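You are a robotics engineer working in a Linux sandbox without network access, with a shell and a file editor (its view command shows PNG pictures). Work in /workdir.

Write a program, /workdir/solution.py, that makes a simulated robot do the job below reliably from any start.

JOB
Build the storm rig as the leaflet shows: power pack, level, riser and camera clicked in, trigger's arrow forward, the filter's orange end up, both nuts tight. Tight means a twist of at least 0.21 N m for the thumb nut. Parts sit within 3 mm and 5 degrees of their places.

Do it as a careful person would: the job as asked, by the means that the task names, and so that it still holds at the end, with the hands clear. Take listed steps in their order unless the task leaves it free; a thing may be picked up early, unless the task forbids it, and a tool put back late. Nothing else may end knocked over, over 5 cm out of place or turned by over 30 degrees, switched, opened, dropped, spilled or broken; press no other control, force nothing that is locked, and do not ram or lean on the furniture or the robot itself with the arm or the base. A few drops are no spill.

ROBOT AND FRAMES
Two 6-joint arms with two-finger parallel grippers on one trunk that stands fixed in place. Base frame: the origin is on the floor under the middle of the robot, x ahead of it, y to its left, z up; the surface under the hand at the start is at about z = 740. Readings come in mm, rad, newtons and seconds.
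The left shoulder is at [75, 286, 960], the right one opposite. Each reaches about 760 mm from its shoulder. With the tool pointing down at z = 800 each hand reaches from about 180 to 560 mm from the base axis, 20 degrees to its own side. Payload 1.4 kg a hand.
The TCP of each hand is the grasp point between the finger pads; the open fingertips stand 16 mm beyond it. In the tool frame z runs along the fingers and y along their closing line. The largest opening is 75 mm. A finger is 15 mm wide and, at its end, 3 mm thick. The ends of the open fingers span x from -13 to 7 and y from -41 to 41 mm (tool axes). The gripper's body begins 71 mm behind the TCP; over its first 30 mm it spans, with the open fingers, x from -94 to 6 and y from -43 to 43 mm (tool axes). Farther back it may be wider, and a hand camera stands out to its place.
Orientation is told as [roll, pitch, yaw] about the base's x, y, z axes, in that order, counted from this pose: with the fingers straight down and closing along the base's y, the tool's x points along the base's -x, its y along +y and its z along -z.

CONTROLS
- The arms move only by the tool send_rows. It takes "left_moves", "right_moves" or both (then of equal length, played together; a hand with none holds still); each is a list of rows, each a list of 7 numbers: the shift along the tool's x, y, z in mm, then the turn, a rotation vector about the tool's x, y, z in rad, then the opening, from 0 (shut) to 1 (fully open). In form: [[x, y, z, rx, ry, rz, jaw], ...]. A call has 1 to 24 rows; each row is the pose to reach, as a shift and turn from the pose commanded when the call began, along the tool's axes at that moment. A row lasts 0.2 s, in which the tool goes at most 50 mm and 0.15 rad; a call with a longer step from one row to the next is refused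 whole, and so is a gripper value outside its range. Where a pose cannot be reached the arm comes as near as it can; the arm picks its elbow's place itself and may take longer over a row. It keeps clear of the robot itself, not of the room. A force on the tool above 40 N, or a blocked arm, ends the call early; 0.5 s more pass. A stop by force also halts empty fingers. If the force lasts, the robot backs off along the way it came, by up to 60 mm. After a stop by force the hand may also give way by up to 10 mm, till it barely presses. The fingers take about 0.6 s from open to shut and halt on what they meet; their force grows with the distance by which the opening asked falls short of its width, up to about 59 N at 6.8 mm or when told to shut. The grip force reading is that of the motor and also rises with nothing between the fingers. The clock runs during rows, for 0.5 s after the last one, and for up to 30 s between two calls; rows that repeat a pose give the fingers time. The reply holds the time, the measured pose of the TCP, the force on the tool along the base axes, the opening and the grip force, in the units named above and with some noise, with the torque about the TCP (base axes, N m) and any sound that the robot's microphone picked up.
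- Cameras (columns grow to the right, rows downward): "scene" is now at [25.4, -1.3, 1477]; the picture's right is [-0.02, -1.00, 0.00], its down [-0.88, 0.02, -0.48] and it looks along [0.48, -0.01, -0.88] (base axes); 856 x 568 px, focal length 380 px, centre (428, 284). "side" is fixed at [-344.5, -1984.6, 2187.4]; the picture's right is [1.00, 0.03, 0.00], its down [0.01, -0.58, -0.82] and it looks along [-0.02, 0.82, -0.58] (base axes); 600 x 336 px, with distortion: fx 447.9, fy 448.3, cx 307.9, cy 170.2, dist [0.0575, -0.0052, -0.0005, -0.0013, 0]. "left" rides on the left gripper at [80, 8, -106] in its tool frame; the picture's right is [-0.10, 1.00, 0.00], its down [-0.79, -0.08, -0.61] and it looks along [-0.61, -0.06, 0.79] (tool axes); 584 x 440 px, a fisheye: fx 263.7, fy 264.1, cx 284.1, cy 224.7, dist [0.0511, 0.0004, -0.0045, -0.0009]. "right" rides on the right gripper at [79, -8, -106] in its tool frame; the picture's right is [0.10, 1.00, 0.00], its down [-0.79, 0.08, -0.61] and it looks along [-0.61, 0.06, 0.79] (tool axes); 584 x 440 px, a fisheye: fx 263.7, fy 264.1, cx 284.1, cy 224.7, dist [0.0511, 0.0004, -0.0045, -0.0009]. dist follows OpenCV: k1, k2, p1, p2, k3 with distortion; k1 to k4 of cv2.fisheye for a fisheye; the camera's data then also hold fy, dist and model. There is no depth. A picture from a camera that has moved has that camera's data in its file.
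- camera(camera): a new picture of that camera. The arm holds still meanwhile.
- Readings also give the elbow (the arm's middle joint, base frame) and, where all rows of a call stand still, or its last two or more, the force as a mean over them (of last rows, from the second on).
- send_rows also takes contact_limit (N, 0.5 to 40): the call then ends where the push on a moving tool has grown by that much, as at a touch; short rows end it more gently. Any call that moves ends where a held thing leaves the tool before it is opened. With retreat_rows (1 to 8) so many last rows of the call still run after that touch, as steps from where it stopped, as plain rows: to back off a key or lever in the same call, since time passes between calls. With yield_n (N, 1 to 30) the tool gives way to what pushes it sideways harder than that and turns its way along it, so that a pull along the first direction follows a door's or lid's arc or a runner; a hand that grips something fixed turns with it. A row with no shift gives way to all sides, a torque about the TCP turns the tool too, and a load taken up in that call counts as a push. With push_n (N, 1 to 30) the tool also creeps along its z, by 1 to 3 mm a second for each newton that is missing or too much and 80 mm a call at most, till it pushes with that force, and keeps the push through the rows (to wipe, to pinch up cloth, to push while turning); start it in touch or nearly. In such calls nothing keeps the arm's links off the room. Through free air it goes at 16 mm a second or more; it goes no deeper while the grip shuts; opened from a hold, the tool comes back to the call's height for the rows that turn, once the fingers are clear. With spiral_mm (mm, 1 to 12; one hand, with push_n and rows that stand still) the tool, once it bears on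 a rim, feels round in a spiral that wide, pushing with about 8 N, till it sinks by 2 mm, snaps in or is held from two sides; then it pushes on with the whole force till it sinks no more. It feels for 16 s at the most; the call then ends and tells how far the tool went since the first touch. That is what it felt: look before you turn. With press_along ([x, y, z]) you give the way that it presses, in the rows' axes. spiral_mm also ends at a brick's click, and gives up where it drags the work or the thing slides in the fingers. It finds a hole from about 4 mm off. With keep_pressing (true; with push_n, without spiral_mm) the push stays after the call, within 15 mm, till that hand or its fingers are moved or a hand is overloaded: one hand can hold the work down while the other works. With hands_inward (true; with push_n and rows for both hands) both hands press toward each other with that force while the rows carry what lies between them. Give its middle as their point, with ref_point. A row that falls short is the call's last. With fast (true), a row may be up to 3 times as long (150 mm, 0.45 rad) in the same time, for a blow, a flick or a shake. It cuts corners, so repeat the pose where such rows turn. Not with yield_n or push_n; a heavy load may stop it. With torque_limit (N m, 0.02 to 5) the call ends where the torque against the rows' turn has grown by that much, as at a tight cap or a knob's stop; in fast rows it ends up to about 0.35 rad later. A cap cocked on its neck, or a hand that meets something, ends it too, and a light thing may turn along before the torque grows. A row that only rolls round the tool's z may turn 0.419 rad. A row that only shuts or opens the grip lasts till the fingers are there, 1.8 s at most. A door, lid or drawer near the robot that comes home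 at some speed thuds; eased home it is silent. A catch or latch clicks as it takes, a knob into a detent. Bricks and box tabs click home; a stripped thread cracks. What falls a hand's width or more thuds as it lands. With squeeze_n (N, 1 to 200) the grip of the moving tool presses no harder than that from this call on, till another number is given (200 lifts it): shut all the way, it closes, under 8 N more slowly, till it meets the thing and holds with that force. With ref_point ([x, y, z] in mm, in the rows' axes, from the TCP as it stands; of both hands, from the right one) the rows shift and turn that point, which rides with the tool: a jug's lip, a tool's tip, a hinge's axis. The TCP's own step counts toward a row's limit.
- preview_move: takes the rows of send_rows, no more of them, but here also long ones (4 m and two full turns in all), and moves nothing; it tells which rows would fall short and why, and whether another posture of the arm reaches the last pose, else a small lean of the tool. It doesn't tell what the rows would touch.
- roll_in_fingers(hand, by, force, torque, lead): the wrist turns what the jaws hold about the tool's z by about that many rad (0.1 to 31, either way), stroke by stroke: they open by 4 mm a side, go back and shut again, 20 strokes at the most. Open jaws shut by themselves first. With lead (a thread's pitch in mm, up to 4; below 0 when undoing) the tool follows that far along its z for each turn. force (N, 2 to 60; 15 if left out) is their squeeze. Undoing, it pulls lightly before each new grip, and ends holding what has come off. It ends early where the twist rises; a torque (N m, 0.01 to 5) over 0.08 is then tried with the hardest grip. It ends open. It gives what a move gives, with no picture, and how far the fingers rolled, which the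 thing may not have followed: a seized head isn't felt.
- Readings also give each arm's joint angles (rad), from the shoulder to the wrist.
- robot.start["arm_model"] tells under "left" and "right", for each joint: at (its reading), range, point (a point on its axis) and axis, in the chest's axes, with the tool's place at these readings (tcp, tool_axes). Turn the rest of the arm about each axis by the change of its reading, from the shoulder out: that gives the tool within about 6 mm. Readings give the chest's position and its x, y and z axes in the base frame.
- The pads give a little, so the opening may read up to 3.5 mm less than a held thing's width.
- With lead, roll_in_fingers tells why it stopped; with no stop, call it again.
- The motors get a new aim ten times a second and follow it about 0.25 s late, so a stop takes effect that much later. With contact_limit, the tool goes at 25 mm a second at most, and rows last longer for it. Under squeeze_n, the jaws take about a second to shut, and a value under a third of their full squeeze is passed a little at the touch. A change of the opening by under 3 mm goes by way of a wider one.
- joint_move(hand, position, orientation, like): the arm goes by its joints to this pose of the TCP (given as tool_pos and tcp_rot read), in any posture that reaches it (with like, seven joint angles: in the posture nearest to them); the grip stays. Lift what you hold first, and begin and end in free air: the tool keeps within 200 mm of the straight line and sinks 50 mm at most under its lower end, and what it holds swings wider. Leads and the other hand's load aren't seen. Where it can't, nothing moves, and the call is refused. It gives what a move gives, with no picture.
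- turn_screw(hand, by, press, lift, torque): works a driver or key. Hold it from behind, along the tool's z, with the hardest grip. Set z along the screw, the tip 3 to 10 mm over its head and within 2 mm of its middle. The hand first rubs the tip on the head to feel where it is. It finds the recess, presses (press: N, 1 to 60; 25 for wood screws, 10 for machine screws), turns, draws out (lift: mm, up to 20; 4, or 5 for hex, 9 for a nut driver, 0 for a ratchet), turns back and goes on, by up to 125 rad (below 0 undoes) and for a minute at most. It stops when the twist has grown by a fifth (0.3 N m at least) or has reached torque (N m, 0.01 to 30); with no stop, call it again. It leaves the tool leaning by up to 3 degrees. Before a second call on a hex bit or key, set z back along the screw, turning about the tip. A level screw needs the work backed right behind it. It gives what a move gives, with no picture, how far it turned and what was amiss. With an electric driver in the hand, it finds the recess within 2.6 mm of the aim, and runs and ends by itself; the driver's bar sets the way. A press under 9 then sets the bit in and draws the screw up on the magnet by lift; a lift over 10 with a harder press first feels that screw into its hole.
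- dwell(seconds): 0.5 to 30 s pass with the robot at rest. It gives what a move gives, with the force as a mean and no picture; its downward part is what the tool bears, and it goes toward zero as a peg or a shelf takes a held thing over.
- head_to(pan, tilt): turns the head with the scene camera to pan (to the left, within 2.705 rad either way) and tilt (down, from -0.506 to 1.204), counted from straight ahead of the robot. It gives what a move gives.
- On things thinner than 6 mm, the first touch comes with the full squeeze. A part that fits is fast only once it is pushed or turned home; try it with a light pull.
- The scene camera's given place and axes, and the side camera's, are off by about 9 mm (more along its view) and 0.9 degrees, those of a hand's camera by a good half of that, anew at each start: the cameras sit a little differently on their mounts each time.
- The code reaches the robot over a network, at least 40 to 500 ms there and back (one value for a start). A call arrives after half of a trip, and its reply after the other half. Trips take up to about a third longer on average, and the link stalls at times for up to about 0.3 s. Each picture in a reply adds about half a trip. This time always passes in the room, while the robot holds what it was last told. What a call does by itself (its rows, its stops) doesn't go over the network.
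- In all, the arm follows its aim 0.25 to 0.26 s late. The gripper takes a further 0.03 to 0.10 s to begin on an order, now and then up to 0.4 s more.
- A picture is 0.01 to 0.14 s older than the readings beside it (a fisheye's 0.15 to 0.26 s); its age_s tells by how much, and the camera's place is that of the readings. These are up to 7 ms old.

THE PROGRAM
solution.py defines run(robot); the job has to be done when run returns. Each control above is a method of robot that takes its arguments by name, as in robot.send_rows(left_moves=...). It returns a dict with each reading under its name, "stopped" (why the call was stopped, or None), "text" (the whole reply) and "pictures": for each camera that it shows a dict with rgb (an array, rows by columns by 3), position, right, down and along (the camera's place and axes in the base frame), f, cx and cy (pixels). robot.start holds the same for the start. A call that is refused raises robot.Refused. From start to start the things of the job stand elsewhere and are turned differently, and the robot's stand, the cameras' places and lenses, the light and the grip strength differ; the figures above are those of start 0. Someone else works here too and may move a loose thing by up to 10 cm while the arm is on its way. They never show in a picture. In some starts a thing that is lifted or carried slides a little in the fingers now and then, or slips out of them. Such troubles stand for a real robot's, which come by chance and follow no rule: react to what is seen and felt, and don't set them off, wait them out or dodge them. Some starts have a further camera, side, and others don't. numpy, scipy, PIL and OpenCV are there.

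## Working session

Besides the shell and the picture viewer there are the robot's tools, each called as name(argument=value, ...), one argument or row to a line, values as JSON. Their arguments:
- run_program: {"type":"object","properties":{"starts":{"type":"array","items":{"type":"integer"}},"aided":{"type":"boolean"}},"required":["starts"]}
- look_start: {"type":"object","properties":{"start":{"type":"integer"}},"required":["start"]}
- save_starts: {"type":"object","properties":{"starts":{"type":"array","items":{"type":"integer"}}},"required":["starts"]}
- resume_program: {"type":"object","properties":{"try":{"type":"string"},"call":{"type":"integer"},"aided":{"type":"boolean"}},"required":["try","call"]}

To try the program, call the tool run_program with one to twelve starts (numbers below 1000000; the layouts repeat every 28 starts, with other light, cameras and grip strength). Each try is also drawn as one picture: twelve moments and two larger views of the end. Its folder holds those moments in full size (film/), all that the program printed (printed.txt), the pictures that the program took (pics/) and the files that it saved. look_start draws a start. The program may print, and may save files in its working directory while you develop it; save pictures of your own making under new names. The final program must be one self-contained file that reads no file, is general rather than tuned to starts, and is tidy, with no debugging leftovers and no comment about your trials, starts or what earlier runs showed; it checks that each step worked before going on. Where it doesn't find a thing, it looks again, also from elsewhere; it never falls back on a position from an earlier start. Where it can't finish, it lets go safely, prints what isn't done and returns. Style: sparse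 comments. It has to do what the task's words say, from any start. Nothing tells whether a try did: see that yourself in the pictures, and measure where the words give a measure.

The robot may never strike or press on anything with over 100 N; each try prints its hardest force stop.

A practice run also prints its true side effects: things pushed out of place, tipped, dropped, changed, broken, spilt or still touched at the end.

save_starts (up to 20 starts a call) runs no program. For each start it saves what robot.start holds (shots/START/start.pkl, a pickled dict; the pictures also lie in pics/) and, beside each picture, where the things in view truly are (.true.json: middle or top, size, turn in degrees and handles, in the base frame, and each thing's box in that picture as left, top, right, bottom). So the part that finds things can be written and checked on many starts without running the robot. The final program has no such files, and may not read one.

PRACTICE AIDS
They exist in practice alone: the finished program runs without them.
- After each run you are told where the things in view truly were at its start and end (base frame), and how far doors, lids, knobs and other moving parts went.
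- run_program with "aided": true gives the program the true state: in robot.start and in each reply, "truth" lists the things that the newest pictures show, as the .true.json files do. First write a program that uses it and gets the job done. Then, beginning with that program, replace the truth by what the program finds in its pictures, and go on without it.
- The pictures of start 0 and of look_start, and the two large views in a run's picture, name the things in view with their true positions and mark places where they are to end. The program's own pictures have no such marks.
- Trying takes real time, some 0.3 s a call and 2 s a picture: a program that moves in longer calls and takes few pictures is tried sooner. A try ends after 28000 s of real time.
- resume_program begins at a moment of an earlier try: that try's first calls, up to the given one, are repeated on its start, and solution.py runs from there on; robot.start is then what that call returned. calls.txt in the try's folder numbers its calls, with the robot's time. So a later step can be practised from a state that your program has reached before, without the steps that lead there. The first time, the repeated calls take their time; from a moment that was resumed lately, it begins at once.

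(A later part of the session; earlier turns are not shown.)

```bash
cd /workdir && cat src/a_geo.py src/b_shape.py src/c_parts.py
```

```text
"""Builds the storm rig with two arms, guided by the head camera and the hand cameras.

Lengths are in mm, angles in rad, poses are 4x4 matrices.
"""
import itertools
from collections import namedtuple
from functools import lru_cache

import cv2
import numpy as np
from scipy.linalg import block_diag
from scipy.sparse.csgraph import dijkstra
from scipy.spatial.transform import Rotation

TABLE = 740.0
EX, EY, EZ = np.eye(3)
PI = np.pi


class Setback(Exception):
    """A step did not go as planned; the scene has to be looked at anew."""


# ---------------------------------------------------------------- geometry

def norm(v):
    return np.linalg.norm(v, axis=-1)


def unit(v):
    return v / (norm(v)[..., None] + 1e-12)


def pose(p=(0, 0, 0), R=np.eye(3)):
    T = np.zeros(np.broadcast_shapes(np.shape(p)[:-1], np.shape(R)[:-2]) + (4, 4))
    T[..., :3, :3], T[..., :3, 3], T[..., 3, 3] = R, p, 1
    return T


def spin(axis, angle):
    i, j = (axis + 1) % 3, (axis + 2) % 3
    T = np.tile(np.eye(4), np.shape(angle) + (1, 1))
    T[..., i, i] = T[..., j, j] = np.cos(angle)
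    T[..., j, i], T[..., i, j] = np.sin(angle), -np.sin(angle)
    return T


def inv(T):
    R = np.swapaxes(T[..., :3, :3], -1, -2)
    return pose(-(R @ T[..., :3, 3:])[..., 0], R)


def apply(T, X):
    X = np.asarray(X, float)
    return X @ np.swapaxes(T[..., :3, :3], -1, -2) + (T[..., :3, 3] if X.ndim == 1 else T[..., None, :3, 3])


def twist(v):
    v = np.asarray(v, float)
    return pose(v[..., :3], Rotation.from_rotvec(v[..., 3:].copy()).as_matrix())


def untwist(T):
    return np.concatenate([T[..., :3, 3], Rotation.from_matrix(T[..., :3, :3]).as_rotvec()], -1)


def adjoint(T):
    R = T[:3, :3]
    return np.block([[R, np.cross(T[:3, 3], R.T).T], [np.zeros((3, 3)), R]])


def raised(T, height):
    return pose(np.multiply.outer(height, EZ)) @ T


def standing(x, y, yaw, z=TABLE):
    return pose(np.stack(np.broadcast_arrays(x, y, z), -1)) @ spin(2, yaw)


def yaw_of(T):
    return np.arctan2(T[..., 1, 0] - T[..., 0, 1], T[..., 0, 0] + T[..., 1, 1])


def lean_of(T):
    return np.arccos(np.clip(T[..., 2, 2], -1, 1))


def wrap(a, period=2 * PI):
    return (a + period / 2) % period - period / 2


def gap(A, B):
    v = untwist(inv(A) @ B)
    return norm(v[..., :3]), norm(v[..., 3:])


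def line(A, B, steps):
    return A @ twist(np.outer(np.arange(1, steps + 1) / steps, untwist(inv(A) @ B)))


def grid(*axes):
    return np.stack(np.meshgrid(*axes, indexing='ij'), -1).reshape(-1, len(axes))


# ---------------------------------------------------------------- shapes

FACES = ((0, 3, 2, 1), (4, 5, 6, 7), (0, 1, 5, 4), (1, 2, 6, 5), (2, 3, 7, 6), (3, 0, 4, 7))


def prism(colour, low, high, fillet=0.0):
    return dict(colour=colour, corners=np.array([*low, *high], float), fillet=fillet)


def box(colour, x, y, z, fillet=0.0, top=None):
    """A span is (from, to), or one number for a width about zero. `top` tapers the box."""
    def ring(x, y, z):
        (x0, x1), (y0, y1) = [sorted(s) if isinstance(s, tuple) else (-s / 2, s / 2) for s in (x, y)]
        return [(x0, y0, z), (x1, y0, z), (x1, y1, z), (x0, y1, z)]
    return prism(colour, ring(x, y, z[0]), ring(*(top or (x, y)), z[1]), fillet)


def rod(colour, diameter, at, span, axis=2, fillet=0.0, bore=0.0):
    centre = np.insert(np.array(at, float), axis, 0)
    return dict(colour=colour, radius=diameter / 2, centre=centre, span=span, axis=axis, fillet=fillet, bore=bore / 2)


def frame(colour, at, inside, outside, z):
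    (x, y), (a, b), (c, d) = at, np.divide(inside, 2), np.divide(outside, 2)
    return [box(colour, (x - c, x - a), (y - d, y + d), z), box(colour, (x + a, x + c), (y - d, y + d), z),
            box(colour, (x - a, x + a), (y - d, y - b), z), box(colour, (x - a, x + a), (y + b, y + d), z)]


def prism_planes(corners):
    quads = corners[np.array(FACES)]
    normals = unit(np.cross(quads[:, 2] - quads[:, 0], quads[:, 3] - quads[:, 1]))
    return normals, (normals * quads.mean(1)).sum(1)


def prism_edges(solid, step):
    corners, r = solid['corners'], solid['fillet']
    normals, _ = prism_planes(corners)
    for f, g in itertools.combinations(range(6), 2):
        shared = sorted(set(FACES[f]) & set(FACES[g]))
        if len(shared) < 2:
            continue
        a, b = corners[shared]
        length = norm(b - a)
        if length > 2 * r + 2.5:
            s = np.arange(r + 1, length - r - 1, step)
            s += (length - r - 1 - s[-1]) / 2
            along, n1, n2 = (b - a) / length, normals[f], normals[g]
            P = a + s[:, None] * along - r * (n1 + n2) / (1 + n1 @ n2)
            yield P, along, n1, n2, r


def rod_edges(solid, step):
    k, r, (lo, hi) = solid['axis'], solid['fillet'], solid['span']
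    axis, u, v = np.roll(np.eye(3), -k, 0)
    for radius, out, r in ((solid['radius'], 1, r), (solid['bore'], -1, 0)):
        if radius:
            a = np.linspace(0, 2 * PI, max(12, int(6.3 * radius / step)), endpoint=False)[:, None]
            radial = np.cos(a) * u + np.sin(a) * v
            for end, s in ((lo, -1), (hi, 1)):
                P = solid['centre'] + (radius - r) * radial + (end - s * r) * axis
                yield P, np.cross(axis, radial), out * radial, s * axis, r
    s = np.arange(lo + 1 + solid['fillet'], hi - 1 - solid['fillet'], step)
    for side in (axis, -axis):
        yield solid['centre'] + s[:, None] * axis, side, np.zeros(3), np.zeros(3), solid['radius']


def block_of(solid):
    """A solid as an obstacle: its frame, half sizes, and the radius of its corners about that frame's z."""
    if 'corners' in solid:
        lo, hi = solid['corners'].min(0), solid['corners'].max(0)
        return pose((lo + hi) / 2), (hi - lo) / 2, 0.0
    axes, r, (lo, hi) = np.roll(np.eye(3), -solid['axis'] - 1, 0).T, solid['radius'], solid['span']
    return pose(solid['centre'] + axes[:, 2] * (lo + hi) / 2, axes), np.array([r, r, (hi - lo) / 2]), r


class Shape:
    """A union of coloured prisms and rods, with sample points along its edges."""

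    def __init__(self, solids, step=2.0):
        prisms = [s for s in solids if 'corners' in s]
        self.rods = [s for s in solids if 'radius' in s]
        self.solids = prisms + self.rods
        planes = [prism_planes(s['corners']) for s in prisms]
        self.normals = np.array([p[0] for p in planes]).reshape(-1, 6, 3)
        self.offsets = np.array([p[1] for p in planes]).reshape(-1, 6)
        self.colours = np.array([s['colour'] for s in self.solids], float)
        rows = []
        for s in self.solids:
            for P, *rest in (prism_edges if 'corners' in s else rod_edges)(s, step):
                rows.append(np.hstack([P, *(np.broadcast_to(c, P.shape) for c in rest[:3]), np.full((len(P), 1), rest[3])]))
        self.edges = np.vstack(rows)
        frames, self.halves, self.radii = (np.array(x) for x in zip(*map(block_of, self.solids)))
        self.to_blocks = inv(frames)
        self.skin = self.cover(frames)
        self.lo, self.hi = self.skin.min(0), self.skin.max(0)
        self.middle = (self.lo + self.hi) / 2
        self.reach = norm(self.hi - self.lo) / 2 + 1

    def cover(self, frames, step=13):
        points = []
        for T, half, r in zip(frames, self.halves, self.radii):
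            P = grid(*(np.linspace(-h, h, int(2 * h / step) + 2 + (r > 0)) for h in half))
            P = P[(np.abs(P) > half - 1e-6).any(1)]
            if r:
                P[:, :2] *= r / np.maximum(norm(P[:, :2]), r)[:, None]
            points.append(apply(T, P))
        points = np.vstack(points)
        points = points[self.distance(points) > -0.6]
        return points[np.unique(np.round(points / 5), axis=0, return_index=True)[1]]

    def distance(self, X):
        """Signed distance from points (n, 3) to the solids' bounding blocks."""
        d = np.abs(apply(self.to_blocks, X)) - self.halves[:, None]
        r = self.radii[:, None]
        a, b = d[..., 0] + r, d[..., 1] + r
        flat = np.hypot(np.maximum(a, 0), np.maximum(b, 0)) + np.minimum(np.maximum(a, b), 0) - r
        up = d[..., 2]
        return (np.hypot(np.maximum(flat, 0), np.maximum(up, 0)) + np.minimum(np.maximum(flat, up), 0)).min(0)

    def cast(self, eye, dirs, shrink=0.0):
        """Distance, solid and surface normal where each ray from `eye` first hits."""
        best, which, normal = np.full(len(dirs), np.inf), np.zeros(len(dirs), int), np.zeros((len(dirs), 3))
        to_middle = self.middle - eye
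        near = to_middle @ to_middle - np.maximum(dirs @ to_middle, 0) ** 2 < self.reach ** 2
        near |= norm(to_middle) < self.reach
        if not near.any():
            return best, which, normal
        D = dirs[near]
        rows = np.arange(len(D))
        hits, normals = [], []
        if len(self.normals):
            rate = (D @ self.normals.reshape(-1, 3).T).reshape(len(D), -1, 6)
            t = (self.offsets - shrink - self.normals @ eye) / np.where(np.abs(rate) < 1e-9, 1e-9, rate)
            enter = np.where(rate <= -1e-9, t, -np.inf)
            first, last = enter.max(2), np.where(rate > -1e-9, t, np.inf).min(2)
            first = np.where((first < last) & (first > 0), first, np.inf)
            s = first.argmin(1)
            hits.append((first[rows, s], s))
            normals.append(self.normals[s, enter[rows, s].argmax(1)])
        for i, s in enumerate(self.rods, len(self.normals)):
            t, n = self.cast_rod(s, eye, D, shrink)
            hits.append((t, np.full(len(D), i)))
            normals.append(n)
        hits = np.array(hits)
        k = hits[:, 0].argmin(0)
        best[near], which[near], normal[near] = hits[k, 0, rows], hits[k, 1, rows], np.array(normals)[k, rows]
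        return best, which, normal

    @staticmethod
    def cast_rod(s, eye, D, shrink):
        k = s['axis']
        flat = 1 - np.eye(3)[k]
        o, d = (eye - s['centre']) * flat, D * flat
        a, b = (d * d).sum(1) + 1e-12, d @ o

        def wall(radius):
            root = np.sqrt(np.maximum(b * b - a * (o @ o - radius ** 2), 0))
            return (-b - root) / a, (-b + root) / a
        rate = np.where(np.abs(D[:, k]) < 1e-9, 1e-9, D[:, k])
        caps = (np.array([s['span'][0] + shrink, s['span'][1] - shrink])[:, None] - eye[k]) / rate
        t0, t1 = wall(s['radius'] - shrink)
        first, last = np.maximum(t0, caps.min(0)), np.minimum(t1, caps.max(0))
        side = np.where(t0 > caps.min(0), 1.0, 0.0)
        if s['bore']:
            h0, h1 = wall(s['bore'] + shrink)
            inside = (first > h0) & (first < h1)
            first, side = np.where(inside, h1, first), np.where(inside, -1.0, side)
        normal = np.where(side[:, None] != 0, side[:, None] * unit(o + first[:, None] * d),
                          -np.sign(rate)[:, None] * np.eye(3)[k])
        return np.where((first < last) & (first > 0), first, np.inf), normal

    def outline(self, eye):
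        """The edge points as seen from `eye`: place, tangent, rounding, and whether each can show."""
        E = self.edges
        P, T, n1, n2, r = E[:, :3], E[:, 3:6], E[:, 6:9], E[:, 9:12], E[:, 12]
        view = unit(eye - P)
        f1, f2 = (n1 * view).sum(1), (n2 * view).sum(1)
        across = unit(np.cross(T, view))
        across *= np.where(((n1 + n2) * across).sum(1) < 0, -1, 1)[:, None]
        contour = f1 * f2 <= 0
        keep = contour | ((f1 > 0) & (r < 1.2))
        P = P + r[:, None] * np.where(contour[:, None], across, unit(n1 + n2))
        return P, T, np.where(n1.any(1), r, 0), keep


# ---------------------------------------------------------------- the kit

# Colours of level faces against the table's, and how bright upright faces are against level ones.
BLACK, SHINY_BLACK, HOLE = (0.26, 0.26, 0.26, 0.62), (0.3, 0.26, 0.18, 0.6), (0.13, 0.12, 0.12, 1)
GREY, SCREEN, SLATE = (0.5, 0.51, 0.53, 0.62), (0.5, 0.52, 0.52, 0.62), (0.55, 0.64, 0.7, 0.7)
SILVER, BRASSY, STEEL = (0.88, 0.87, 0.85, 0.77), (1.0, 0.9, 0.6, 0.7), (0.72, 0.71, 0.71, 1)
WHITE, PAPER, CLEAR = (1.1, 1.09, 1.05, 0.85), (1.25, 1.22, 1.18, 1), (0.85, 0.82, 0.78, 1)
YELLOW, ORANGE, AMBER = (1.13, 0.91, 0.3, 0.65), (1.25, 0.66, 0.34, 0.56), (0.66, 0.3, 0.14, 1)
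RED, DARK_RED, LIME = (1.0, 0.36, 0.33, 0.6), (0.29, 0.05, 0.04, 1), (1.1, 1.21, 0.54, 0.7)
GREEN, BLUE = (0.46, 0.82, 0.55, 0.6), (0.35, 0.54, 0.79, 0.61)
ALONG_Y, ALONG_X = (0, PI), (PI / 2, -PI / 2)
Grip = namedtuple('Grip', 'T width fine cost')
TILTS = np.radians([-25, -12, 0, 10, 20, 30, 38, 44, 50, 60, 70, 80])


def grip(point, closings, width, cost=0.0, tilts=TILTS):
    """Ways to take a part with the fingertips at `point`. A cost of 3 or more means: for shifting it only."""
    closing, tilt = grid(closings, tilts).T
    T = pose(point) @ spin(2, closing) @ spin(0, PI) @ spin(2, PI) @ spin(1, -tilt) @ pose((0, 0, -8))
    return [Grip(t, width, cost < 3, cost + a * a * (1 if a > 0 else 3)) for t, a in zip(T, tilt)]


class Kind:
    """A sort of thing. Its grips are given but for its symmetry.

    turns: how many turns about z leave it the same (0: round); entry: where it begins to enter its seat;
    lift: how high it comes free; drop: how far over its seat the fingers have to leave it.
    """

    def __init__(self, name, solids, turns=1, grips=(), entry=0.0, lift=10.0, drop=0.0, mass=0.05):
        self.name, self.shape, self.grips, self.lift, self.drop, self.mass = name, Shape(solids), grips, lift, drop, mass
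        self.entry = entry * EZ if np.isscalar(entry) else np.array(entry, float)
        self.round, self.period = not turns, 2 * PI / (turns or 24)
        self.twins = spin(2, np.arange(turns or 24) * self.period)


def plate_solids():
    solids = [box(YELLOW, 250, 170, (4, 9)), rod(SHINY_BLACK, 26, (88, -64), (9, 16), bore=18.7)]
    for s in (-1, 1):
        solids += frame(SHINY_BLACK, (97 * s, -20), (17, 17), (23.6, 23.6), (9, 41))
        solids.append(rod(BRASSY, 8, (92 * s, 52), (9, 34.5), fillet=1.3))
    return (solids + frame(SHINY_BLACK, (0, 58), (73, 41), (77.4, 44.8), (9, 21.8))
            + frame(SHINY_BLACK, (0, -8), (37.4, 47.4), (44.8, 54.8), (9, 22.7)))


def camera_solids():
    return [box(BLACK, 123, (10, 51.5), (8.8, 62.4), 2), box(SILVER, 123, (10, 51.5), (62.4, 78), 1.5),
            rod(BLACK, 58.8, (0, 42), (-50, 8), 1), rod(SILVER, 58.8, (0, 42), (8, 10), 1),
            box(BLACK, 70, (-52, -50), (8, 78)), box(BLACK, (-61.1, -37.9), (-5.7, 14), (11.7, 62.8), 5),
            rod(BLACK, 20, (39.9, 31.8), (78, 83.5)), rod(BLACK, 18, (-32, 33.7), (78, 83.5)),
            rod(RED, 8.8, (-51, 21.7), (78, 81)), box(SILVER, 38, (11, 50.5), (78, 90), top=(30, (18.8, 51.5))),
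            box(SILVER, (6, 12), (22.8, 46.6), (90, 96.8)), box(SILVER, (-12, -6), (22.8, 46.6), (90, 96.8)),
            box(SCREEN, (-42.3, 35.2), (50.5, 51.8), (13.9, 58.3)), box(BLACK, 21.8, (48.5, 52), (70.1, 85.7)),
            box(BLACK, 36.5, (-9.7, 44), (0, 8))]


def holder_solids():
    solids = [box(GREY, 84, (3.6, 11.5), (77, 83)), box(PAPER, 24.2, (5, 10.2), (82, 83.1)),
              box(GREY, 82, (-11.4, 3.2), (0, 3.3))]
    for s in (-1, 1):
        solids.append(box(GREY, (38.4 * s, 42 * s), (-11.4, 11.5), (0, 82)))
        solids += [box(GREY, (x * s, 42 * s), y, (0, 82))
                   for x, y in ((31.1, (8.8, 11.5)), (32.1, (3.6, 6.2)), (32.1, (-5.6, 0.4)), (32.1, (-11.4, -8.6)))]
    return solids


ARROW = [[(-0.05, -15, z), (0.05, -15, z), (6.1, -4.9, z), (-6.1, -4.9, z)] for z in (29, 30.1)]
POST_SOLIDS = [box(STEEL, 16, 16, (0, 186)), rod(SILVER, 8, (0, 0), (186, 204), fillet=1)]

PLATE = Kind('ground plate', plate_solids(), 1,
             grip((0, -8, 20), ALONG_X, 44.8, 3) + grip((0, -8, 20), ALONG_Y, 54.8, 3))
LEVEL = Kind('bubble level', [rod(SILVER, 25, (0, 0), (7, 18.8), fillet=1), rod(SCREEN, 17.5, (0, 0), (0, 7)),
                              rod(LIME, 21, (0, 0), (18, 18.9), bore=7)], 0,
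             grip((0, 0, 17.5), [0], 25), entry=7)
PACK = Kind('power pack', [box(BLACK, 70.6, 38.4, (1.5, 40), 2), box(BLACK, 71, 39, (0, 1.5)),
                           box(GREEN, 64, (-15.5, -9.5), (39, 40.1))], 2,
            grip((0, 0, 30), [0], 38.4) + grip((22, 0, 32), ALONG_Y, 38.4, 3) + grip((0, 0, 32), [PI / 2], 70.6, 4),
            entry=13, mass=0.2)
WEIGHT = Kind('round weight', [rod(GREY, 50, (0, 0), (0, 16), fillet=1, bore=10.5),
                               rod(HOLE, 10.5, (0, 0), (0, 15))], 0,
              grip((0, 0, 11.5), [0], 50) + grip((-4, 0, 14), [0], 50, 3, TILTS[6:9]), entry=25.5, mass=0.25)
RISER = Kind('camera riser', [box(BLUE, 36.3, 46.3, (0, 39.7)), box(BLUE, 48.1, 66, (39.7, 45)),
                              *frame(BLUE, (0, 0), (38.1, 56.3), (48.1, 66), (45, 52)),
                              box(RED, (23, 28), 28, (40.4, 48.5), 0.8)], 1,
             grip((0, 0, 46), ALONG_Y, 66) + [g for s in (-1, 1) for g in grip((14 * s, 0, 47), ALONG_Y, 66, 3)
                                              + grip((0, 26 * s, 47), [-s * PI / 2], 48.1, 3)], entry=13.7)
CAMERA = Kind('silver camera', camera_solids(), 1,
              grip((32, 30.7, 66), ALONG_Y, 41.5) + grip((40, 30.7, 64), ALONG_Y, 41.5, 0.5)
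              + grip((0, -20, 44), ALONG_X, 58.8, 3) + grip((-28, 30.7, 73), ALONG_Y, 41.5, 3.5), entry=7,
              mass=0.5)
TRIGGER = Kind('lightning trigger', [box(ORANGE, 34, (-19.7, 22.5), (6, 30), 2.5), prism(BLACK, *ARROW),
                                     rod(BLACK, 13, (0, 18), (-22.4, -19), 1), box(BLACK, 18, (-7.5, 10.5), (0, 2)),
                                     box(BLACK, 10, (-5, 8), (2, 6))], 1,
               grip((0, 1.4, 20), ALONG_X, 34) + grip((0, 0, 21), ALONG_Y, 45, 3), entry=(0, 22, 0))
HOLDER = Kind('filter holder', holder_solids(), 1,
              grip((0, 7.5, 82), ALONG_Y, 8) + [g for s in (-1, 1) for g in grip((38 * s, 0, 66), ALONG_Y, 23, 3)
                                                + grip((36.6 * s, 0, 62), ALONG_X, 11, 3.5)], entry=77)
DARK_FILTER = Kind('square dark filter', [box(BLACK, 75, 2, (0, 75))], 2,
                   [g for x in (0, -20, 20) for g in grip((x, 0, 71), [0], 2, abs(x) / 20)], entry=79.7, lift=24,
                   drop=22)
TALL_FILTER = Kind('tall graduated filter', [box(AMBER, 75, 2, (55, 100)), box(CLEAR, 75, 2, (0, 55))], 2,
                   [g for x in (0, -20, 20) for g in grip((x, 0, 94), [0], 2, abs(x) / 20)], entry=79.7, lift=24)
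POST = Kind('roof post', POST_SOLIDS, 4,
            [g for z in (172, 140, 110) for g in grip((0, 0, z), [0], 16, (172 - z) / 200)],
            entry=32, lift=34)
ROOF = Kind('rain roof', [box(SLATE, 230, 160, (0, 3)), box(BLACK, 69, 13.6, (3, 24), 1.5)]
            + [rod(SILVER, 8.5, (97 * s, 0), (2.5, 3.1)) for s in (-1, 1)], 2,
            grip((0, 0, 15), [0], 13.6) + grip((0, 0, 16), [PI / 2], 69, 2), entry=18)
NUT = Kind('thumb nut', [rod(RED, 30, (0, 0), (4.5, 14), fillet=0.7, bore=8.4), rod(RED, 16, (0, 0), (0, 4.5)),
                         rod(DARK_RED, 8.4, (0, 0), (4.5, 13.7))], 0,
           grip((0, 0, 11), [0], 30, 0, [0]) + grip((0, 0, 11.5), [0], 30, 3), entry=15)
FILTER_STAND = Kind('filter stand', [box(WHITE, 111, 64, (0, 5))]
                    + [box(WHITE, 82.8, (17 * s, 24 * s), (5, 21)) for s in (-1, 1)], 2)
POST_STAND = Kind('post stand', [box(WHITE, 115, 37, (0, 5))]
                  + [box(WHITE, (22.6 * s, 47.4 * s), 24.8, (5, 30)) for s in (-1, 1)], 2)
LEAFLET = Kind('leaflet', [prism(PAPER, *[[(x, y + d, z) for x, d in ((-210, 0), (210, 0), (210, 3), (-210, 3))]
                                          for y, z in ((0, 0), (148, 257))])])
SHELF = Shape([box(GREY, (-200, 168), 880, (790, 864))], 50)

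# The leaflet's order: part, the step that it sits on (None: the plate), and its place there.
STEPS = [(LEVEL, None, (88, -64, 9)), (PACK, None, (0, 58, 9)),
         (WEIGHT, None, (-92, 52, 9)), (WEIGHT, None, (92, 52, 9)),
         (RISER, None, (0, -8, 9)), (CAMERA, 4, (0, -17.2, 45)), (TRIGGER, 5, (0, 32.5, 92)),
         (HOLDER, 5, (0, -58.4, 1)), (DARK_FILTER, 7, (0, 1.9, 3.3)), (TALL_FILTER, 7, (0, -7.1, 3.3)),
         (POST, None, (97, -20, 9)), (POST, None, (-97, -20, 9)), (ROOF, None, (0, -20, 195)),
         (NUT, 12, (97, 0, 3)), (NUT, 12, (-97, 0, 3))]
```

```bash
cd /workdir && cat src/d_view.py src/e_arm.py
```

```text
# ---------------------------------------------------------------- pictures

def told_pose(picture):
    axes = np.array([picture[k] for k in ('right', 'down', 'along')]).T
    return pose(picture['position'], Rotation.from_matrix(axes).as_matrix())


def tone(rgb):
    """Colours in units of how much a surface's look may vary."""
    t = np.log(np.maximum(rgb, 0) + 0.2) @ np.float32([[0.9, 5, 0], [0.9, -5, -5], [0.9, 0, 5]])
    t[..., 1:] /= np.sqrt(1 + norm(t[..., 1:]) / 1.5)[..., None]
    return t.astype(np.float32)


def likeness(a, b):
    return np.exp(-0.5 * ((a - b) ** 2).sum(-1))


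class View:
    """One picture, with its colours scaled so that the table is a neutral 1."""

    def __init__(self, picture, camera):
        self.camera = camera
        self.f = np.array([picture['f'], picture.get('fy', picture['f'])])
        self.c = np.array([picture['cx'], picture['cy']])
        self.fisheye = np.array(picture['dist']) if picture.get('model') == 'fisheye' else None
        self.raw = np.asarray(picture['rgb'], np.float32)
        self.size = np.array(self.raw.shape[1::-1])
        self.blocked = np.zeros(self.raw.shape[:2], np.uint8)
        self.rgb = self.tones = None

    def balance(self, spots, white):
        """Divides by the table's colour at `spots`, which mostly show it. `white` serves if they are too few."""
        light = 1.0
        if len(spots) > 40:
            logs = np.log(self.sample(spots, cv2.blur(self.raw, (3, 3))) + 1)
            feature = np.c_[logs.mean(1) * 0.25, logs[:, 0] - logs[:, 1], logs[:, 2] - logs[:, 1]]
            crowd = (norm(feature[:, None] - feature) < 0.04).sum(1) * np.exp(2 * logs.min(1))
            like = norm(feature - feature[crowd.argmax()]) < 0.06
            white = np.exp(np.median(logs[like], 0))

            def terms(uv):
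                x, y = ((uv - self.c) / 300).T
                return np.stack([1 + 0 * x, x, y, x * x, x * y, y * y], 1)
            A, b = terms(spots[like]), (logs[like] - np.log(white)).mean(1)
            w = np.ones(len(b))
            for _ in range(4):
                k = np.linalg.solve(A.T @ (A * w[:, None]) + np.eye(6), A.T @ (w * b))
                w = 1 / (1 + ((b - A @ k) / 0.03) ** 2)
            coarse = terms(grid(*(np.linspace(0, n, 16) for n in self.size))) @ k
            coarse = np.clip(coarse, (A @ k).min(), (A @ k).max()).reshape(16, 16).T
            light = cv2.resize(np.exp(coarse), tuple(self.size))[..., None]
        self.rgb = (self.raw / white / light).astype(np.float32)
        self.tones = tone(cv2.GaussianBlur(self.rgb, (0, 0), 0.6))
        return white

    def block(self, X, radii):
        X = apply(inv(self.camera.T), X)
        for uv, x, r in zip(self.project(X), X, radii):
            if x[2] > r:
                cv2.circle(self.blocked, tuple(uv.astype(int).tolist()), int(r * self.f[0] / x[2]) + 3, 1, -1)

    def project(self, X):
        if self.fisheye is None:
            return self.c + self.f * X[..., :2] / np.maximum(X[..., 2:], 1)
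        r = np.hypot(X[..., 0], X[..., 1]) + 1e-9
        t = np.minimum(np.arctan2(r, X[..., 2]), 1.5)
        return self.c + self.f * X[..., :2] * (t * np.polyval([*self.fisheye[::-1], 1], t * t) / r)[..., None]

    def rays(self, uv):
        m = (np.asarray(uv, float) - self.c) / self.f
        if self.fisheye is None:
            return unit(np.concatenate([m, np.ones_like(m[..., :1])], -1))
        r = t = norm(m)[..., None] + 1e-9
        for _ in range(5):
            t = r / np.polyval([*self.fisheye[::-1], 1], t * t)
        return np.concatenate([m / r * np.sin(t), np.cos(t)], -1)

    def pixel(self, X):
        return self.project(apply(inv(self.camera.T), X))

    def sample(self, uv, image):
        flat = np.asarray(uv, np.float32).reshape(-1, 2)
        if not len(flat):
            return np.zeros(np.shape(uv)[:-1] + image.shape[2:])
        spots = np.resize(flat, (-(-len(flat) // 512), 512, 2))
        out = cv2.remap(image, spots, None, cv2.INTER_LINEAR, borderMode=cv2.BORDER_REPLICATE)
        return out.reshape(-1, *image.shape[2:])[:len(flat)].reshape(np.shape(uv)[:-1] + image.shape[2:])

    def shows(self, uv, margin=3):
        inside = ((uv > margin) & (uv < self.size - 1 - margin)).all(-1)
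        if self.fisheye is not None:
            inside &= norm(uv - self.c) < 296 - margin
        return inside & (self.sample(uv, self.blocked) == 0)


def first_hits(scene, dirs, shrink=0.0, up=EZ):
    """Casts rays from the camera into a list of (shape, pose in the camera's frame)."""
    best, owner = np.full(len(dirs), np.inf), np.full(len(dirs), -1)
    colour, normal = np.tile([0.92, 0.92, 0.92, 1], (len(dirs), 1)), np.zeros((len(dirs), 3))
    for i, (shape, M) in enumerate(scene):
        t, which, n = shape.cast(-M[:3, 3] @ M[:3, :3], dirs @ M[:3, :3], shrink)
        m = t < best
        best[m], owner[m], colour[m], normal[m] = t[m], i, shape.colours[which[m]], n[m] @ M[:3, :3].T
    shade = colour[:, 3] + (1 - colour[:, 3]) * np.maximum(normal @ up, 0)
    return best, owner, colour[:, :3] * shade[:, None], normal


def thinned(index, most):
    return index[np.unique(np.linspace(0, len(index) - 1, min(most, len(index))).astype(int))]


class Match:
    """Compares parts, a list of (shape, pose in the subject's frame), with a picture.

    M stands for the subject's pose in the camera's frame; `others` may hide it.
    """

    def __init__(self, view, parts, others):
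        self.view, self.parts, self.others, self.up = view, parts, others, view.camera.T[2, :3]
        self.skin = np.vstack([apply(L, shape.skin) for shape, L in parts])
        self.middle = (self.skin.min(0) + self.skin.max(0)) / 2
        self.reach = norm(self.skin - self.middle).max()

    def size(self, M):
        return self.view.f[0] * self.reach / max(norm(apply(M, self.middle)), self.reach)

    def nearby(self, M, extra=0.0):
        def cone(X, reach):
            return unit(X), np.arcsin(reach / norm(X)) if reach < norm(X) else PI
        axis, width = cone(apply(M, self.middle), self.reach)
        cones = [cone(apply(N, shape.middle), shape.reach) for shape, N in self.others]
        return [other for other, (a, w) in zip(self.others, cones) if np.arccos(min(a @ axis, 1)) < width + w + extra]

    def edges(self, M, others, most):
        """The edge points that the picture should show, with the colours to either side."""
        view, own = self.view, [(shape, M @ L) for shape, L in self.parts]
        rows = []
        for (shape, L), (_, N) in zip(self.parts, own):
            P, T, fillet, keep = shape.outline(inv(N)[:3, 3])
            rows.append(np.c_[apply(L, P), T @ L[:3, :3].T, fillet][keep])
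        rows = np.vstack(rows)
        P, fillet, X = rows[:, :3], rows[:, 6], apply(M, rows[:, :3])
        uv = view.project(X)
        along = view.project(X + rows[:, 3:6] @ M[:3, :3].T) - uv
        index = thinned(np.flatnonzero(view.shows(uv) & (X[:, 2] > 5) & (norm(along) > 0.12)), 3 * most)
        scene = own + others
        index = thinned(index[first_hits(scene, unit(X[index]), 0.3)[0] > norm(X[index]) - 0.5 - 1.5 * fillet[index]], most)
        uv, normal = uv[index], unit(along[index]) @ [[0, 1], [-1, 0]]
        aside = normal * (1.2 + 0.45 * fillet[index] * view.f[0] / norm(X[index]))[:, None]
        sides = first_hits(scene, view.rays(np.vstack([uv - aside, uv + aside])), up=self.up)
        (t0, t1), (o0, o1), (c0, c1), (n0, n1) = (np.split(x, 2) for x in sides)
        strong = norm(c1 - c0) > 0.2
        crease = ((n0 * n1).sum(1) < 0.8) | (o0 != o1) | (np.abs(np.minimum(t0, 1e4) - np.minimum(t1, 1e4)) > 8)
        real = (strong | crease) & ((o0 >= 0) & (o0 < len(own)) | (o1 >= 0) & (o1 < len(own)))
        return Edges(view, P[index][real], uv[real], normal[real], (c1 - c0)[real])

    def face(self, M, others, most):
        """Pixels that the parts should cover, their colours, and which of them nothing else hides."""
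        view, own = self.view, [(shape, M @ L) for shape, L in self.parts]
        uv = np.clip(view.project(apply(M, self.skin)), -100, view.size + 100)
        lo, hi = uv.min(0) - 1, uv.max(0) + 1
        step = max(1.0, np.sqrt(np.prod(hi - lo) / (3 * most)))
        uv = grid(*(np.arange(a + step / 2, b, step) for a, b in zip(lo, hi)))
        depth, owner, colour, _ = first_hits(own, view.rays(uv), up=self.up)
        index = thinned(np.flatnonzero(owner >= 0), most)
        free = view.shows(uv[index]) & (first_hits(others, view.rays(uv[index]))[0] > depth[index])
        return uv[index], tone(colour[index]), free

    def colours(self, M):
        """The share of the parts that is in sight, and how well its colours agree."""
        uv, tones, free = self.face(M, self.nearby(M), 400)
        if free.sum() < 5:
            return 0.0, 0.0
        return free.mean(), likeness(self.view.sample(uv[free], self.view.tones), tones[free]).mean()

    def pixel_rates(self, M):
        moved = self.view.project(apply(M @ twist(np.vstack([np.zeros(6), 1e-4 * np.eye(6)])), self.middle))
        return moved[0], (moved[1:] - moved[0]).T / 1e-4

    def search(self, M, spread, turns):
        """Shifts and turns the parts' look across the picture. Gives (score, pose) for each turn."""
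        view, size = self.view, self.size(M)
        centre, J = self.pixel_rates(M)
        C = J @ spread @ J.T + np.eye(2)
        span = np.minimum(3 * np.sqrt(np.diag(C)), 110)
        step = max(np.clip(size / 22, 1, 3.5), np.sqrt(span.prod() / 350))
        shifts = grid(*(np.arange(-(s // step), s // step + 1) * step for s in span))
        far = ((shifts @ np.linalg.inv(C)) * shifts).sum(1)
        shifts, far = shifts[far < 9.5][:, None], far[far < 9.5]
        soft = cv2.GaussianBlur(view.rgb, (0, 0), 0.5 * step)
        hiders = self.hiders(M, centre, span + 1.3 * size)
        found = []
        for turn in turns:
            N = M @ pose(self.middle) @ spin(2, turn) @ pose(-self.middle)
            edges, (uv, tones, _) = self.edges(N, [], 110), self.face(N, [], 90)
            if len(edges.uv) < 6 or len(uv) < 4:
                continue
            at, across = edges.uv + shifts, (0.7 + 0.8 * step) * edges.normal
            response = np.minimum(edges.response(view.sample(at + across, soft) - view.sample(at - across, soft)), 1)
            score = 1 - 0.012 * far
            for value, where, weight in ((response, at, edges.trust),
                                         (likeness(view.sample(uv + shifts, view.tones), tones), uv + shifts, np.ones(len(uv)))):
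                score = score * ((value + (0.4 - value) * view.sample(where, hiders)) @ weight) / weight.sum()
            found.append((score.max(), self.steer(N, spread, centre + shifts[score.argmax(), 0])))
        return found

    def hiders(self, M, centre, span):
        """1 at the pixels about `centre` where something lies before the parts."""
        view = self.view
        mask = np.ones(view.blocked.shape, np.float32)
        lo, hi = np.maximum(centre - span, 1).astype(int), np.minimum(centre + span, view.size - 1).astype(int)
        if (hi > lo + 1).all():
            counts = np.minimum(hi - lo, 70)
            uv = grid(*(np.linspace(a, b, n) for a, b, n in zip(lo, hi - 1, counts)))
            depth = first_hits(self.nearby(M, span.max() / view.f[0]), view.rays(uv))[0]
            hidden = (depth < norm(apply(M, self.middle)) + 0.3 * self.reach) | ~view.shows(uv, 1)
            mask[lo[1]:hi[1], lo[0]:hi[0]] = cv2.resize(np.float32(hidden.reshape(counts).T), tuple(hi - lo))
        return mask

    def steer(self, M, spread, target):
        for _ in range(3):
            centre, J = self.pixel_rates(M)
            M = M @ twist(spread @ J.T @ np.linalg.solve(J @ spread @ J.T + 0.1 * np.eye(2), target - centre))
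        return M

    def refine(self, M, prior, spread, reaches):
        """Fits the pose to the picture's edges. Gives it, the share of the edges found, and what they tell (6x6)."""
        stiff, others = np.linalg.inv(spread), self.nearby(M, 0.05)
        for reach in reaches:
            edges = self.edges(M, others, 450)
            if len(edges.uv) < 10:
                return M, 0.0, np.zeros((6, 6))
            offset, quality = edges.offsets(reach)
            length = edges.trust.sum() * min(1.0, 6 * self.size(M) / len(offset))
            weight = quality * edges.trust * min(length, 60) / edges.trust.sum() / 0.45 ** 2
            for width in np.linspace(reach, max(0.3 * reach, 0.6), 4):
                J, moved = edges.rates(M)
                miss = offset - moved
                w = weight / (1 + (miss / width) ** 2) ** 2
                info = J.T @ (J * w[:, None])
                M = M @ twist(np.linalg.solve(info + stiff, J.T @ (w * miss) + stiff @ untwist(inv(M) @ prior)))
        return M, edges.trust @ ((quality > 0.3) & (np.abs(miss) < 1.2)) / edges.trust.sum(), info


class Edges:
    def __init__(self, view, P, uv, normal, change):
        self.view, self.P, self.uv, self.normal, self.change = view, P, uv, normal, change
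        self.strong = norm(change) > 0.2
        self.trust = np.where(self.strong, 1.0, 0.2)

    def response(self, step):
        """How well the colour steps (..., edge, 3) match the expected ones; 1 is well."""
        signed = np.einsum('...ij,ij->...i', step, unit(self.change) / (0.1 + 0.3 * norm(self.change))[:, None])
        return np.where(self.strong, np.maximum(signed, 0), norm(step) / 0.25)

    def offsets(self, reach):
        """Distance along each normal to the best matching step in the picture, and its quality."""
        s = np.arange(-reach - 1.5, reach + 1.6, 0.5)
        across, side = self.uv + s[:, None, None] * self.normal, self.normal @ [[0, 1], [-1, 0]]
        profile = sum(self.view.sample(across + k * side, self.view.rgb) for k in (-1, 0, 1)) / 3
        response = self.response(profile[4:] - profile[:-4])
        a, b, c, s = response[:-2], response[1:-1], response[2:], s[3:-3]
        merit = np.where((b >= a) & (b > c), np.minimum(b, 1.2) + 0.1 * b, 0) * np.exp(-(s[:, None] / reach) ** 2)
        k, n = merit.argmax(0), np.arange(len(side))
        a, b, c = a[k, n], b[k, n], c[k, n]
        offset = s[k] + 0.25 * np.clip((a - c) / np.minimum(a - 2 * b + c, -1e-6), -1, 1)
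        return offset, np.where(merit[k, n] > 0, np.clip((b - 0.2) / 0.6, 0, 1), 0)

    def rates(self, M):
        X = apply(M, self.P)
        uv = self.view.project(X)
        grad = ((self.view.project(X + 0.1 * M[:3, :3].T[:, None]) - uv) * self.normal).sum(-1).T * 10
        return np.hstack([grad, np.cross(self.P, grad)]), ((uv - self.uv) * self.normal).sum(1)


# ---------------------------------------------------------------- arm model

LIMITS = np.array([[-2.583, 3.019], [-1.536, 2.059], [0.45, 3.054], [-1.536, 1.536], [0.15, 2.99], [-2.059, 2.059]])
UPPER_ARM, FOREARM, ELBOW_BEND, WRIST = 264.0, np.hypot(60, 245), np.arctan2(60, 245), 74.0
FLANGE = pose((44, 0, 166.4))
TOOL_DOWN = pose(R=np.diag([-1.0, 1, -1]))
FULL_OPENING = 75.0
# Sections of a finger: z, back x, front x, thickness.
FINGER = np.array([(16, -5.3, 4.5, 2.9), (2, -17.8, 4.7, 5.2), (-14, -28.2, 5.6, 7.8), (-34, -41.1, 5.0, 16.9),
                   (-52, -57.1, 5.4, 23.9), (-62, -95, 7, 25), (-76, -95, 7, 25)])


def link_frames(side, q):
    """Frames of the upper arm, forearm, wrist and tool for joint angles (..., 6)."""
    q = np.moveaxis(q, -1, 0)
    upper = pose((60, -300 * side, 960)) @ spin(2, side * q[0]) @ pose((20, 0, 0)) @ spin(1, q[1])
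    fore = upper @ pose((0, 0, UPPER_ARM)) @ spin(1, q[2])
    wrist = fore @ pose((-60, 0, 245)) @ spin(1, q[3]) @ pose((0, 0, WRIST))
    tool = wrist @ spin(0, side * q[4]) @ spin(1, q[5]) @ spin(0, -side * PI / 2) @ FLANGE
    return upper, fore, wrist, tool


def joint_angles(side, T):
    hand = T @ inv(FLANGE) @ spin(0, side * PI / 2)
    x, y, z = np.moveaxis(hand[..., :3, 3] - (60, -300 * side, 960), -1, 0)
    heading = np.arctan2(y, x)
    M = spin(2, -heading) @ hand
    pitch = np.arctan2(side * M[..., 0, 1], side * M[..., 2, 1]) % (2 * PI)
    r, z = np.hypot(x, y) - 20 - WRIST * np.sin(pitch), z - WRIST * np.cos(pitch)
    elbow = np.arccos(np.clip((r * r + z * z - UPPER_ARM ** 2 - FOREARM ** 2) / (2 * UPPER_ARM * FOREARM), -1, 1))
    shoulder = np.arctan2(r, z) - np.arctan2(FOREARM * np.sin(elbow), UPPER_ARM + FOREARM * np.cos(elbow))
    return np.stack([side * heading, shoulder, elbow + ELBOW_BEND, pitch - shoulder - elbow - ELBOW_BEND,
                     np.arccos(np.clip(M[..., 1, 1], -1, 1)), np.arctan2(side * M[..., 1, 0], -side * M[..., 1, 2])], -1)


def joint_room(q):
    return np.minimum(q - LIMITS[:, 0], LIMITS[:, 1] - q).min(-1)


def levers(q):
    """How far the hand's weight acts from each joint, in units of 300 mm."""
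    pitch = q[..., 1:4].sum(-1)
    wrist = (WRIST + 76 * np.sin(q[..., 4])) * np.sin(pitch)
    elbow = wrist + FOREARM * np.sin(q[..., 1] + q[..., 2] - ELBOW_BEND)
    roll = -76 * np.cos(q[..., 4]) * np.cos(pitch)
    return np.stack([0 * roll, elbow + UPPER_ARM * np.sin(q[..., 1]), elbow, wrist, roll, 0 * roll], -1) / 300


class Kinematics:
    """The true pose of a tool for its joint readings."""
    OFFSET, SAG, BASE, TIP, SLACK, LOAD = (slice(k, k + 6) for k in range(0, 36, 6))
    MEAN = np.r_[np.zeros(6), 0, 0, 0.02, 0.03, 0.01, 0, np.zeros(6), 2.4, 0, -2.9, np.zeros(15)]
    SPREAD = np.r_[0.01, 0.01, 0.015, 0.035, 0.03, 0.04, 0, 0.01, 0.01, 0.015, 0.02, 0,
                   9, 4, 4, 0.008, 0.008, 0.003, 2, 1.5, 2, 0.005, 0.005, 0.005, np.full(6, 0.002), np.zeros(6)]

    def __init__(self, side, values):
        self.side, self.values = side, values
        root = pose((60, -300 * side, 960))
        self.base, self.tip = root @ twist(values[..., self.BASE]) @ inv(root), twist(values[..., self.TIP])

    def bend(self, q):
        v = self.values
        return v[..., self.OFFSET] + v[..., self.SLACK] + (v[..., self.SAG] + v[..., self.LOAD]) * levers(q)

    def frames(self, q):
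        *links, tool = (self.base @ T for T in link_frames(self.side, q + self.bend(q)))
        return *links, tool @ self.tip

    def joints(self, T):
        true = joint_angles(self.side, inv(self.base) @ T @ inv(self.tip))
        return true - self.bend(true - self.bend(true - self.bend(true)))


def finger_shape(side, sections):
    rings = [[(b, 0, z), (f, 0, z), (f, side * t, z), (b, side * 0.6 * t, z)][::side] for z, b, f, t in sections]
    return Shape([prism(BLACK, low, high) for high, low in zip(rings, rings[1:])])


FINGER_TIPS = {side: finger_shape(side, FINGER[:5]) for side in (-1, 1)}
FINGER_ROOTS = {side: finger_shape(side, np.array([(-49, -58, 8, 25), (-76, -95, 10, 28)])) for side in (-1, 1)}


def fingers(shapes, opening):
    return [(shape, pose((0, side * opening / 2, 0))) for side, shape in shapes.items()]


def finger_balls():
    balls = []
    for z in (14.5, 9, 2, -6, -15, -26, -39, -53, -68):
        back, front, thick = (np.interp(-z, -FINGER[:, 0], FINGER[:, k]) for k in (1, 2, 3))
        r, back = thick / 2, back - 3
        balls += [(x, r, z, r) for x in np.linspace(back + r, front + 1 - r, int((front - back) / (7 + r)) + 2)]
    return np.array(balls)


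FINGER_BALLS = finger_balls()
# Balls (x, y, z, radius) that fill each link, in the link's frame.
HAND_BALLS = np.array([(x, y, -82, 16) for x in (-80, -55, -30, -7) for y in (-31, 0, 31)]
                      + [(-44, 0, z, 33) for z in (-105, -135, -166)]
                      + [(-82, 0, -108, 18), (5, 0, -120, 16), (30, 0, -120, 16), (55, 0, -120, 18), (88, 0, -118, 26)])
WRIST_BALLS = np.array([(-72, 0, 0, 42), (-35, 0, -25, 35), (0, 0, -74, 45)])
FOREARM_BALLS = np.array([(0, 0, 0, 55), (-50, 0, 10, 58), (-50, 0, 55, 55), (-55, 0, 100, 50), (-60, 0, 145, 46),
                          (-60, 0, 190, 44)])
UPPER_BALLS = np.array([(0, 0, z, 45) for z in range(-90, 220, 50)])


def hand_balls(opening):
    finger = FINGER_BALLS + (0, opening / 2, 0, 0)
    return np.vstack([finger, finger * (1, -1, 1, 1), HAND_BALLS])


def segment_distance(X, a, b):
    """From points (n, m, 3) to the segments from a to b, each (3) or (n, 3)."""
    a, d = np.asarray(a, float)[..., None, :], (np.asarray(b, float) - a)[..., None, :]
    s = np.clip(((X - a) * d).sum(-1) / (d * d).sum(-1), 0, 1)
    return norm(X - a - s[..., None] * d)
```

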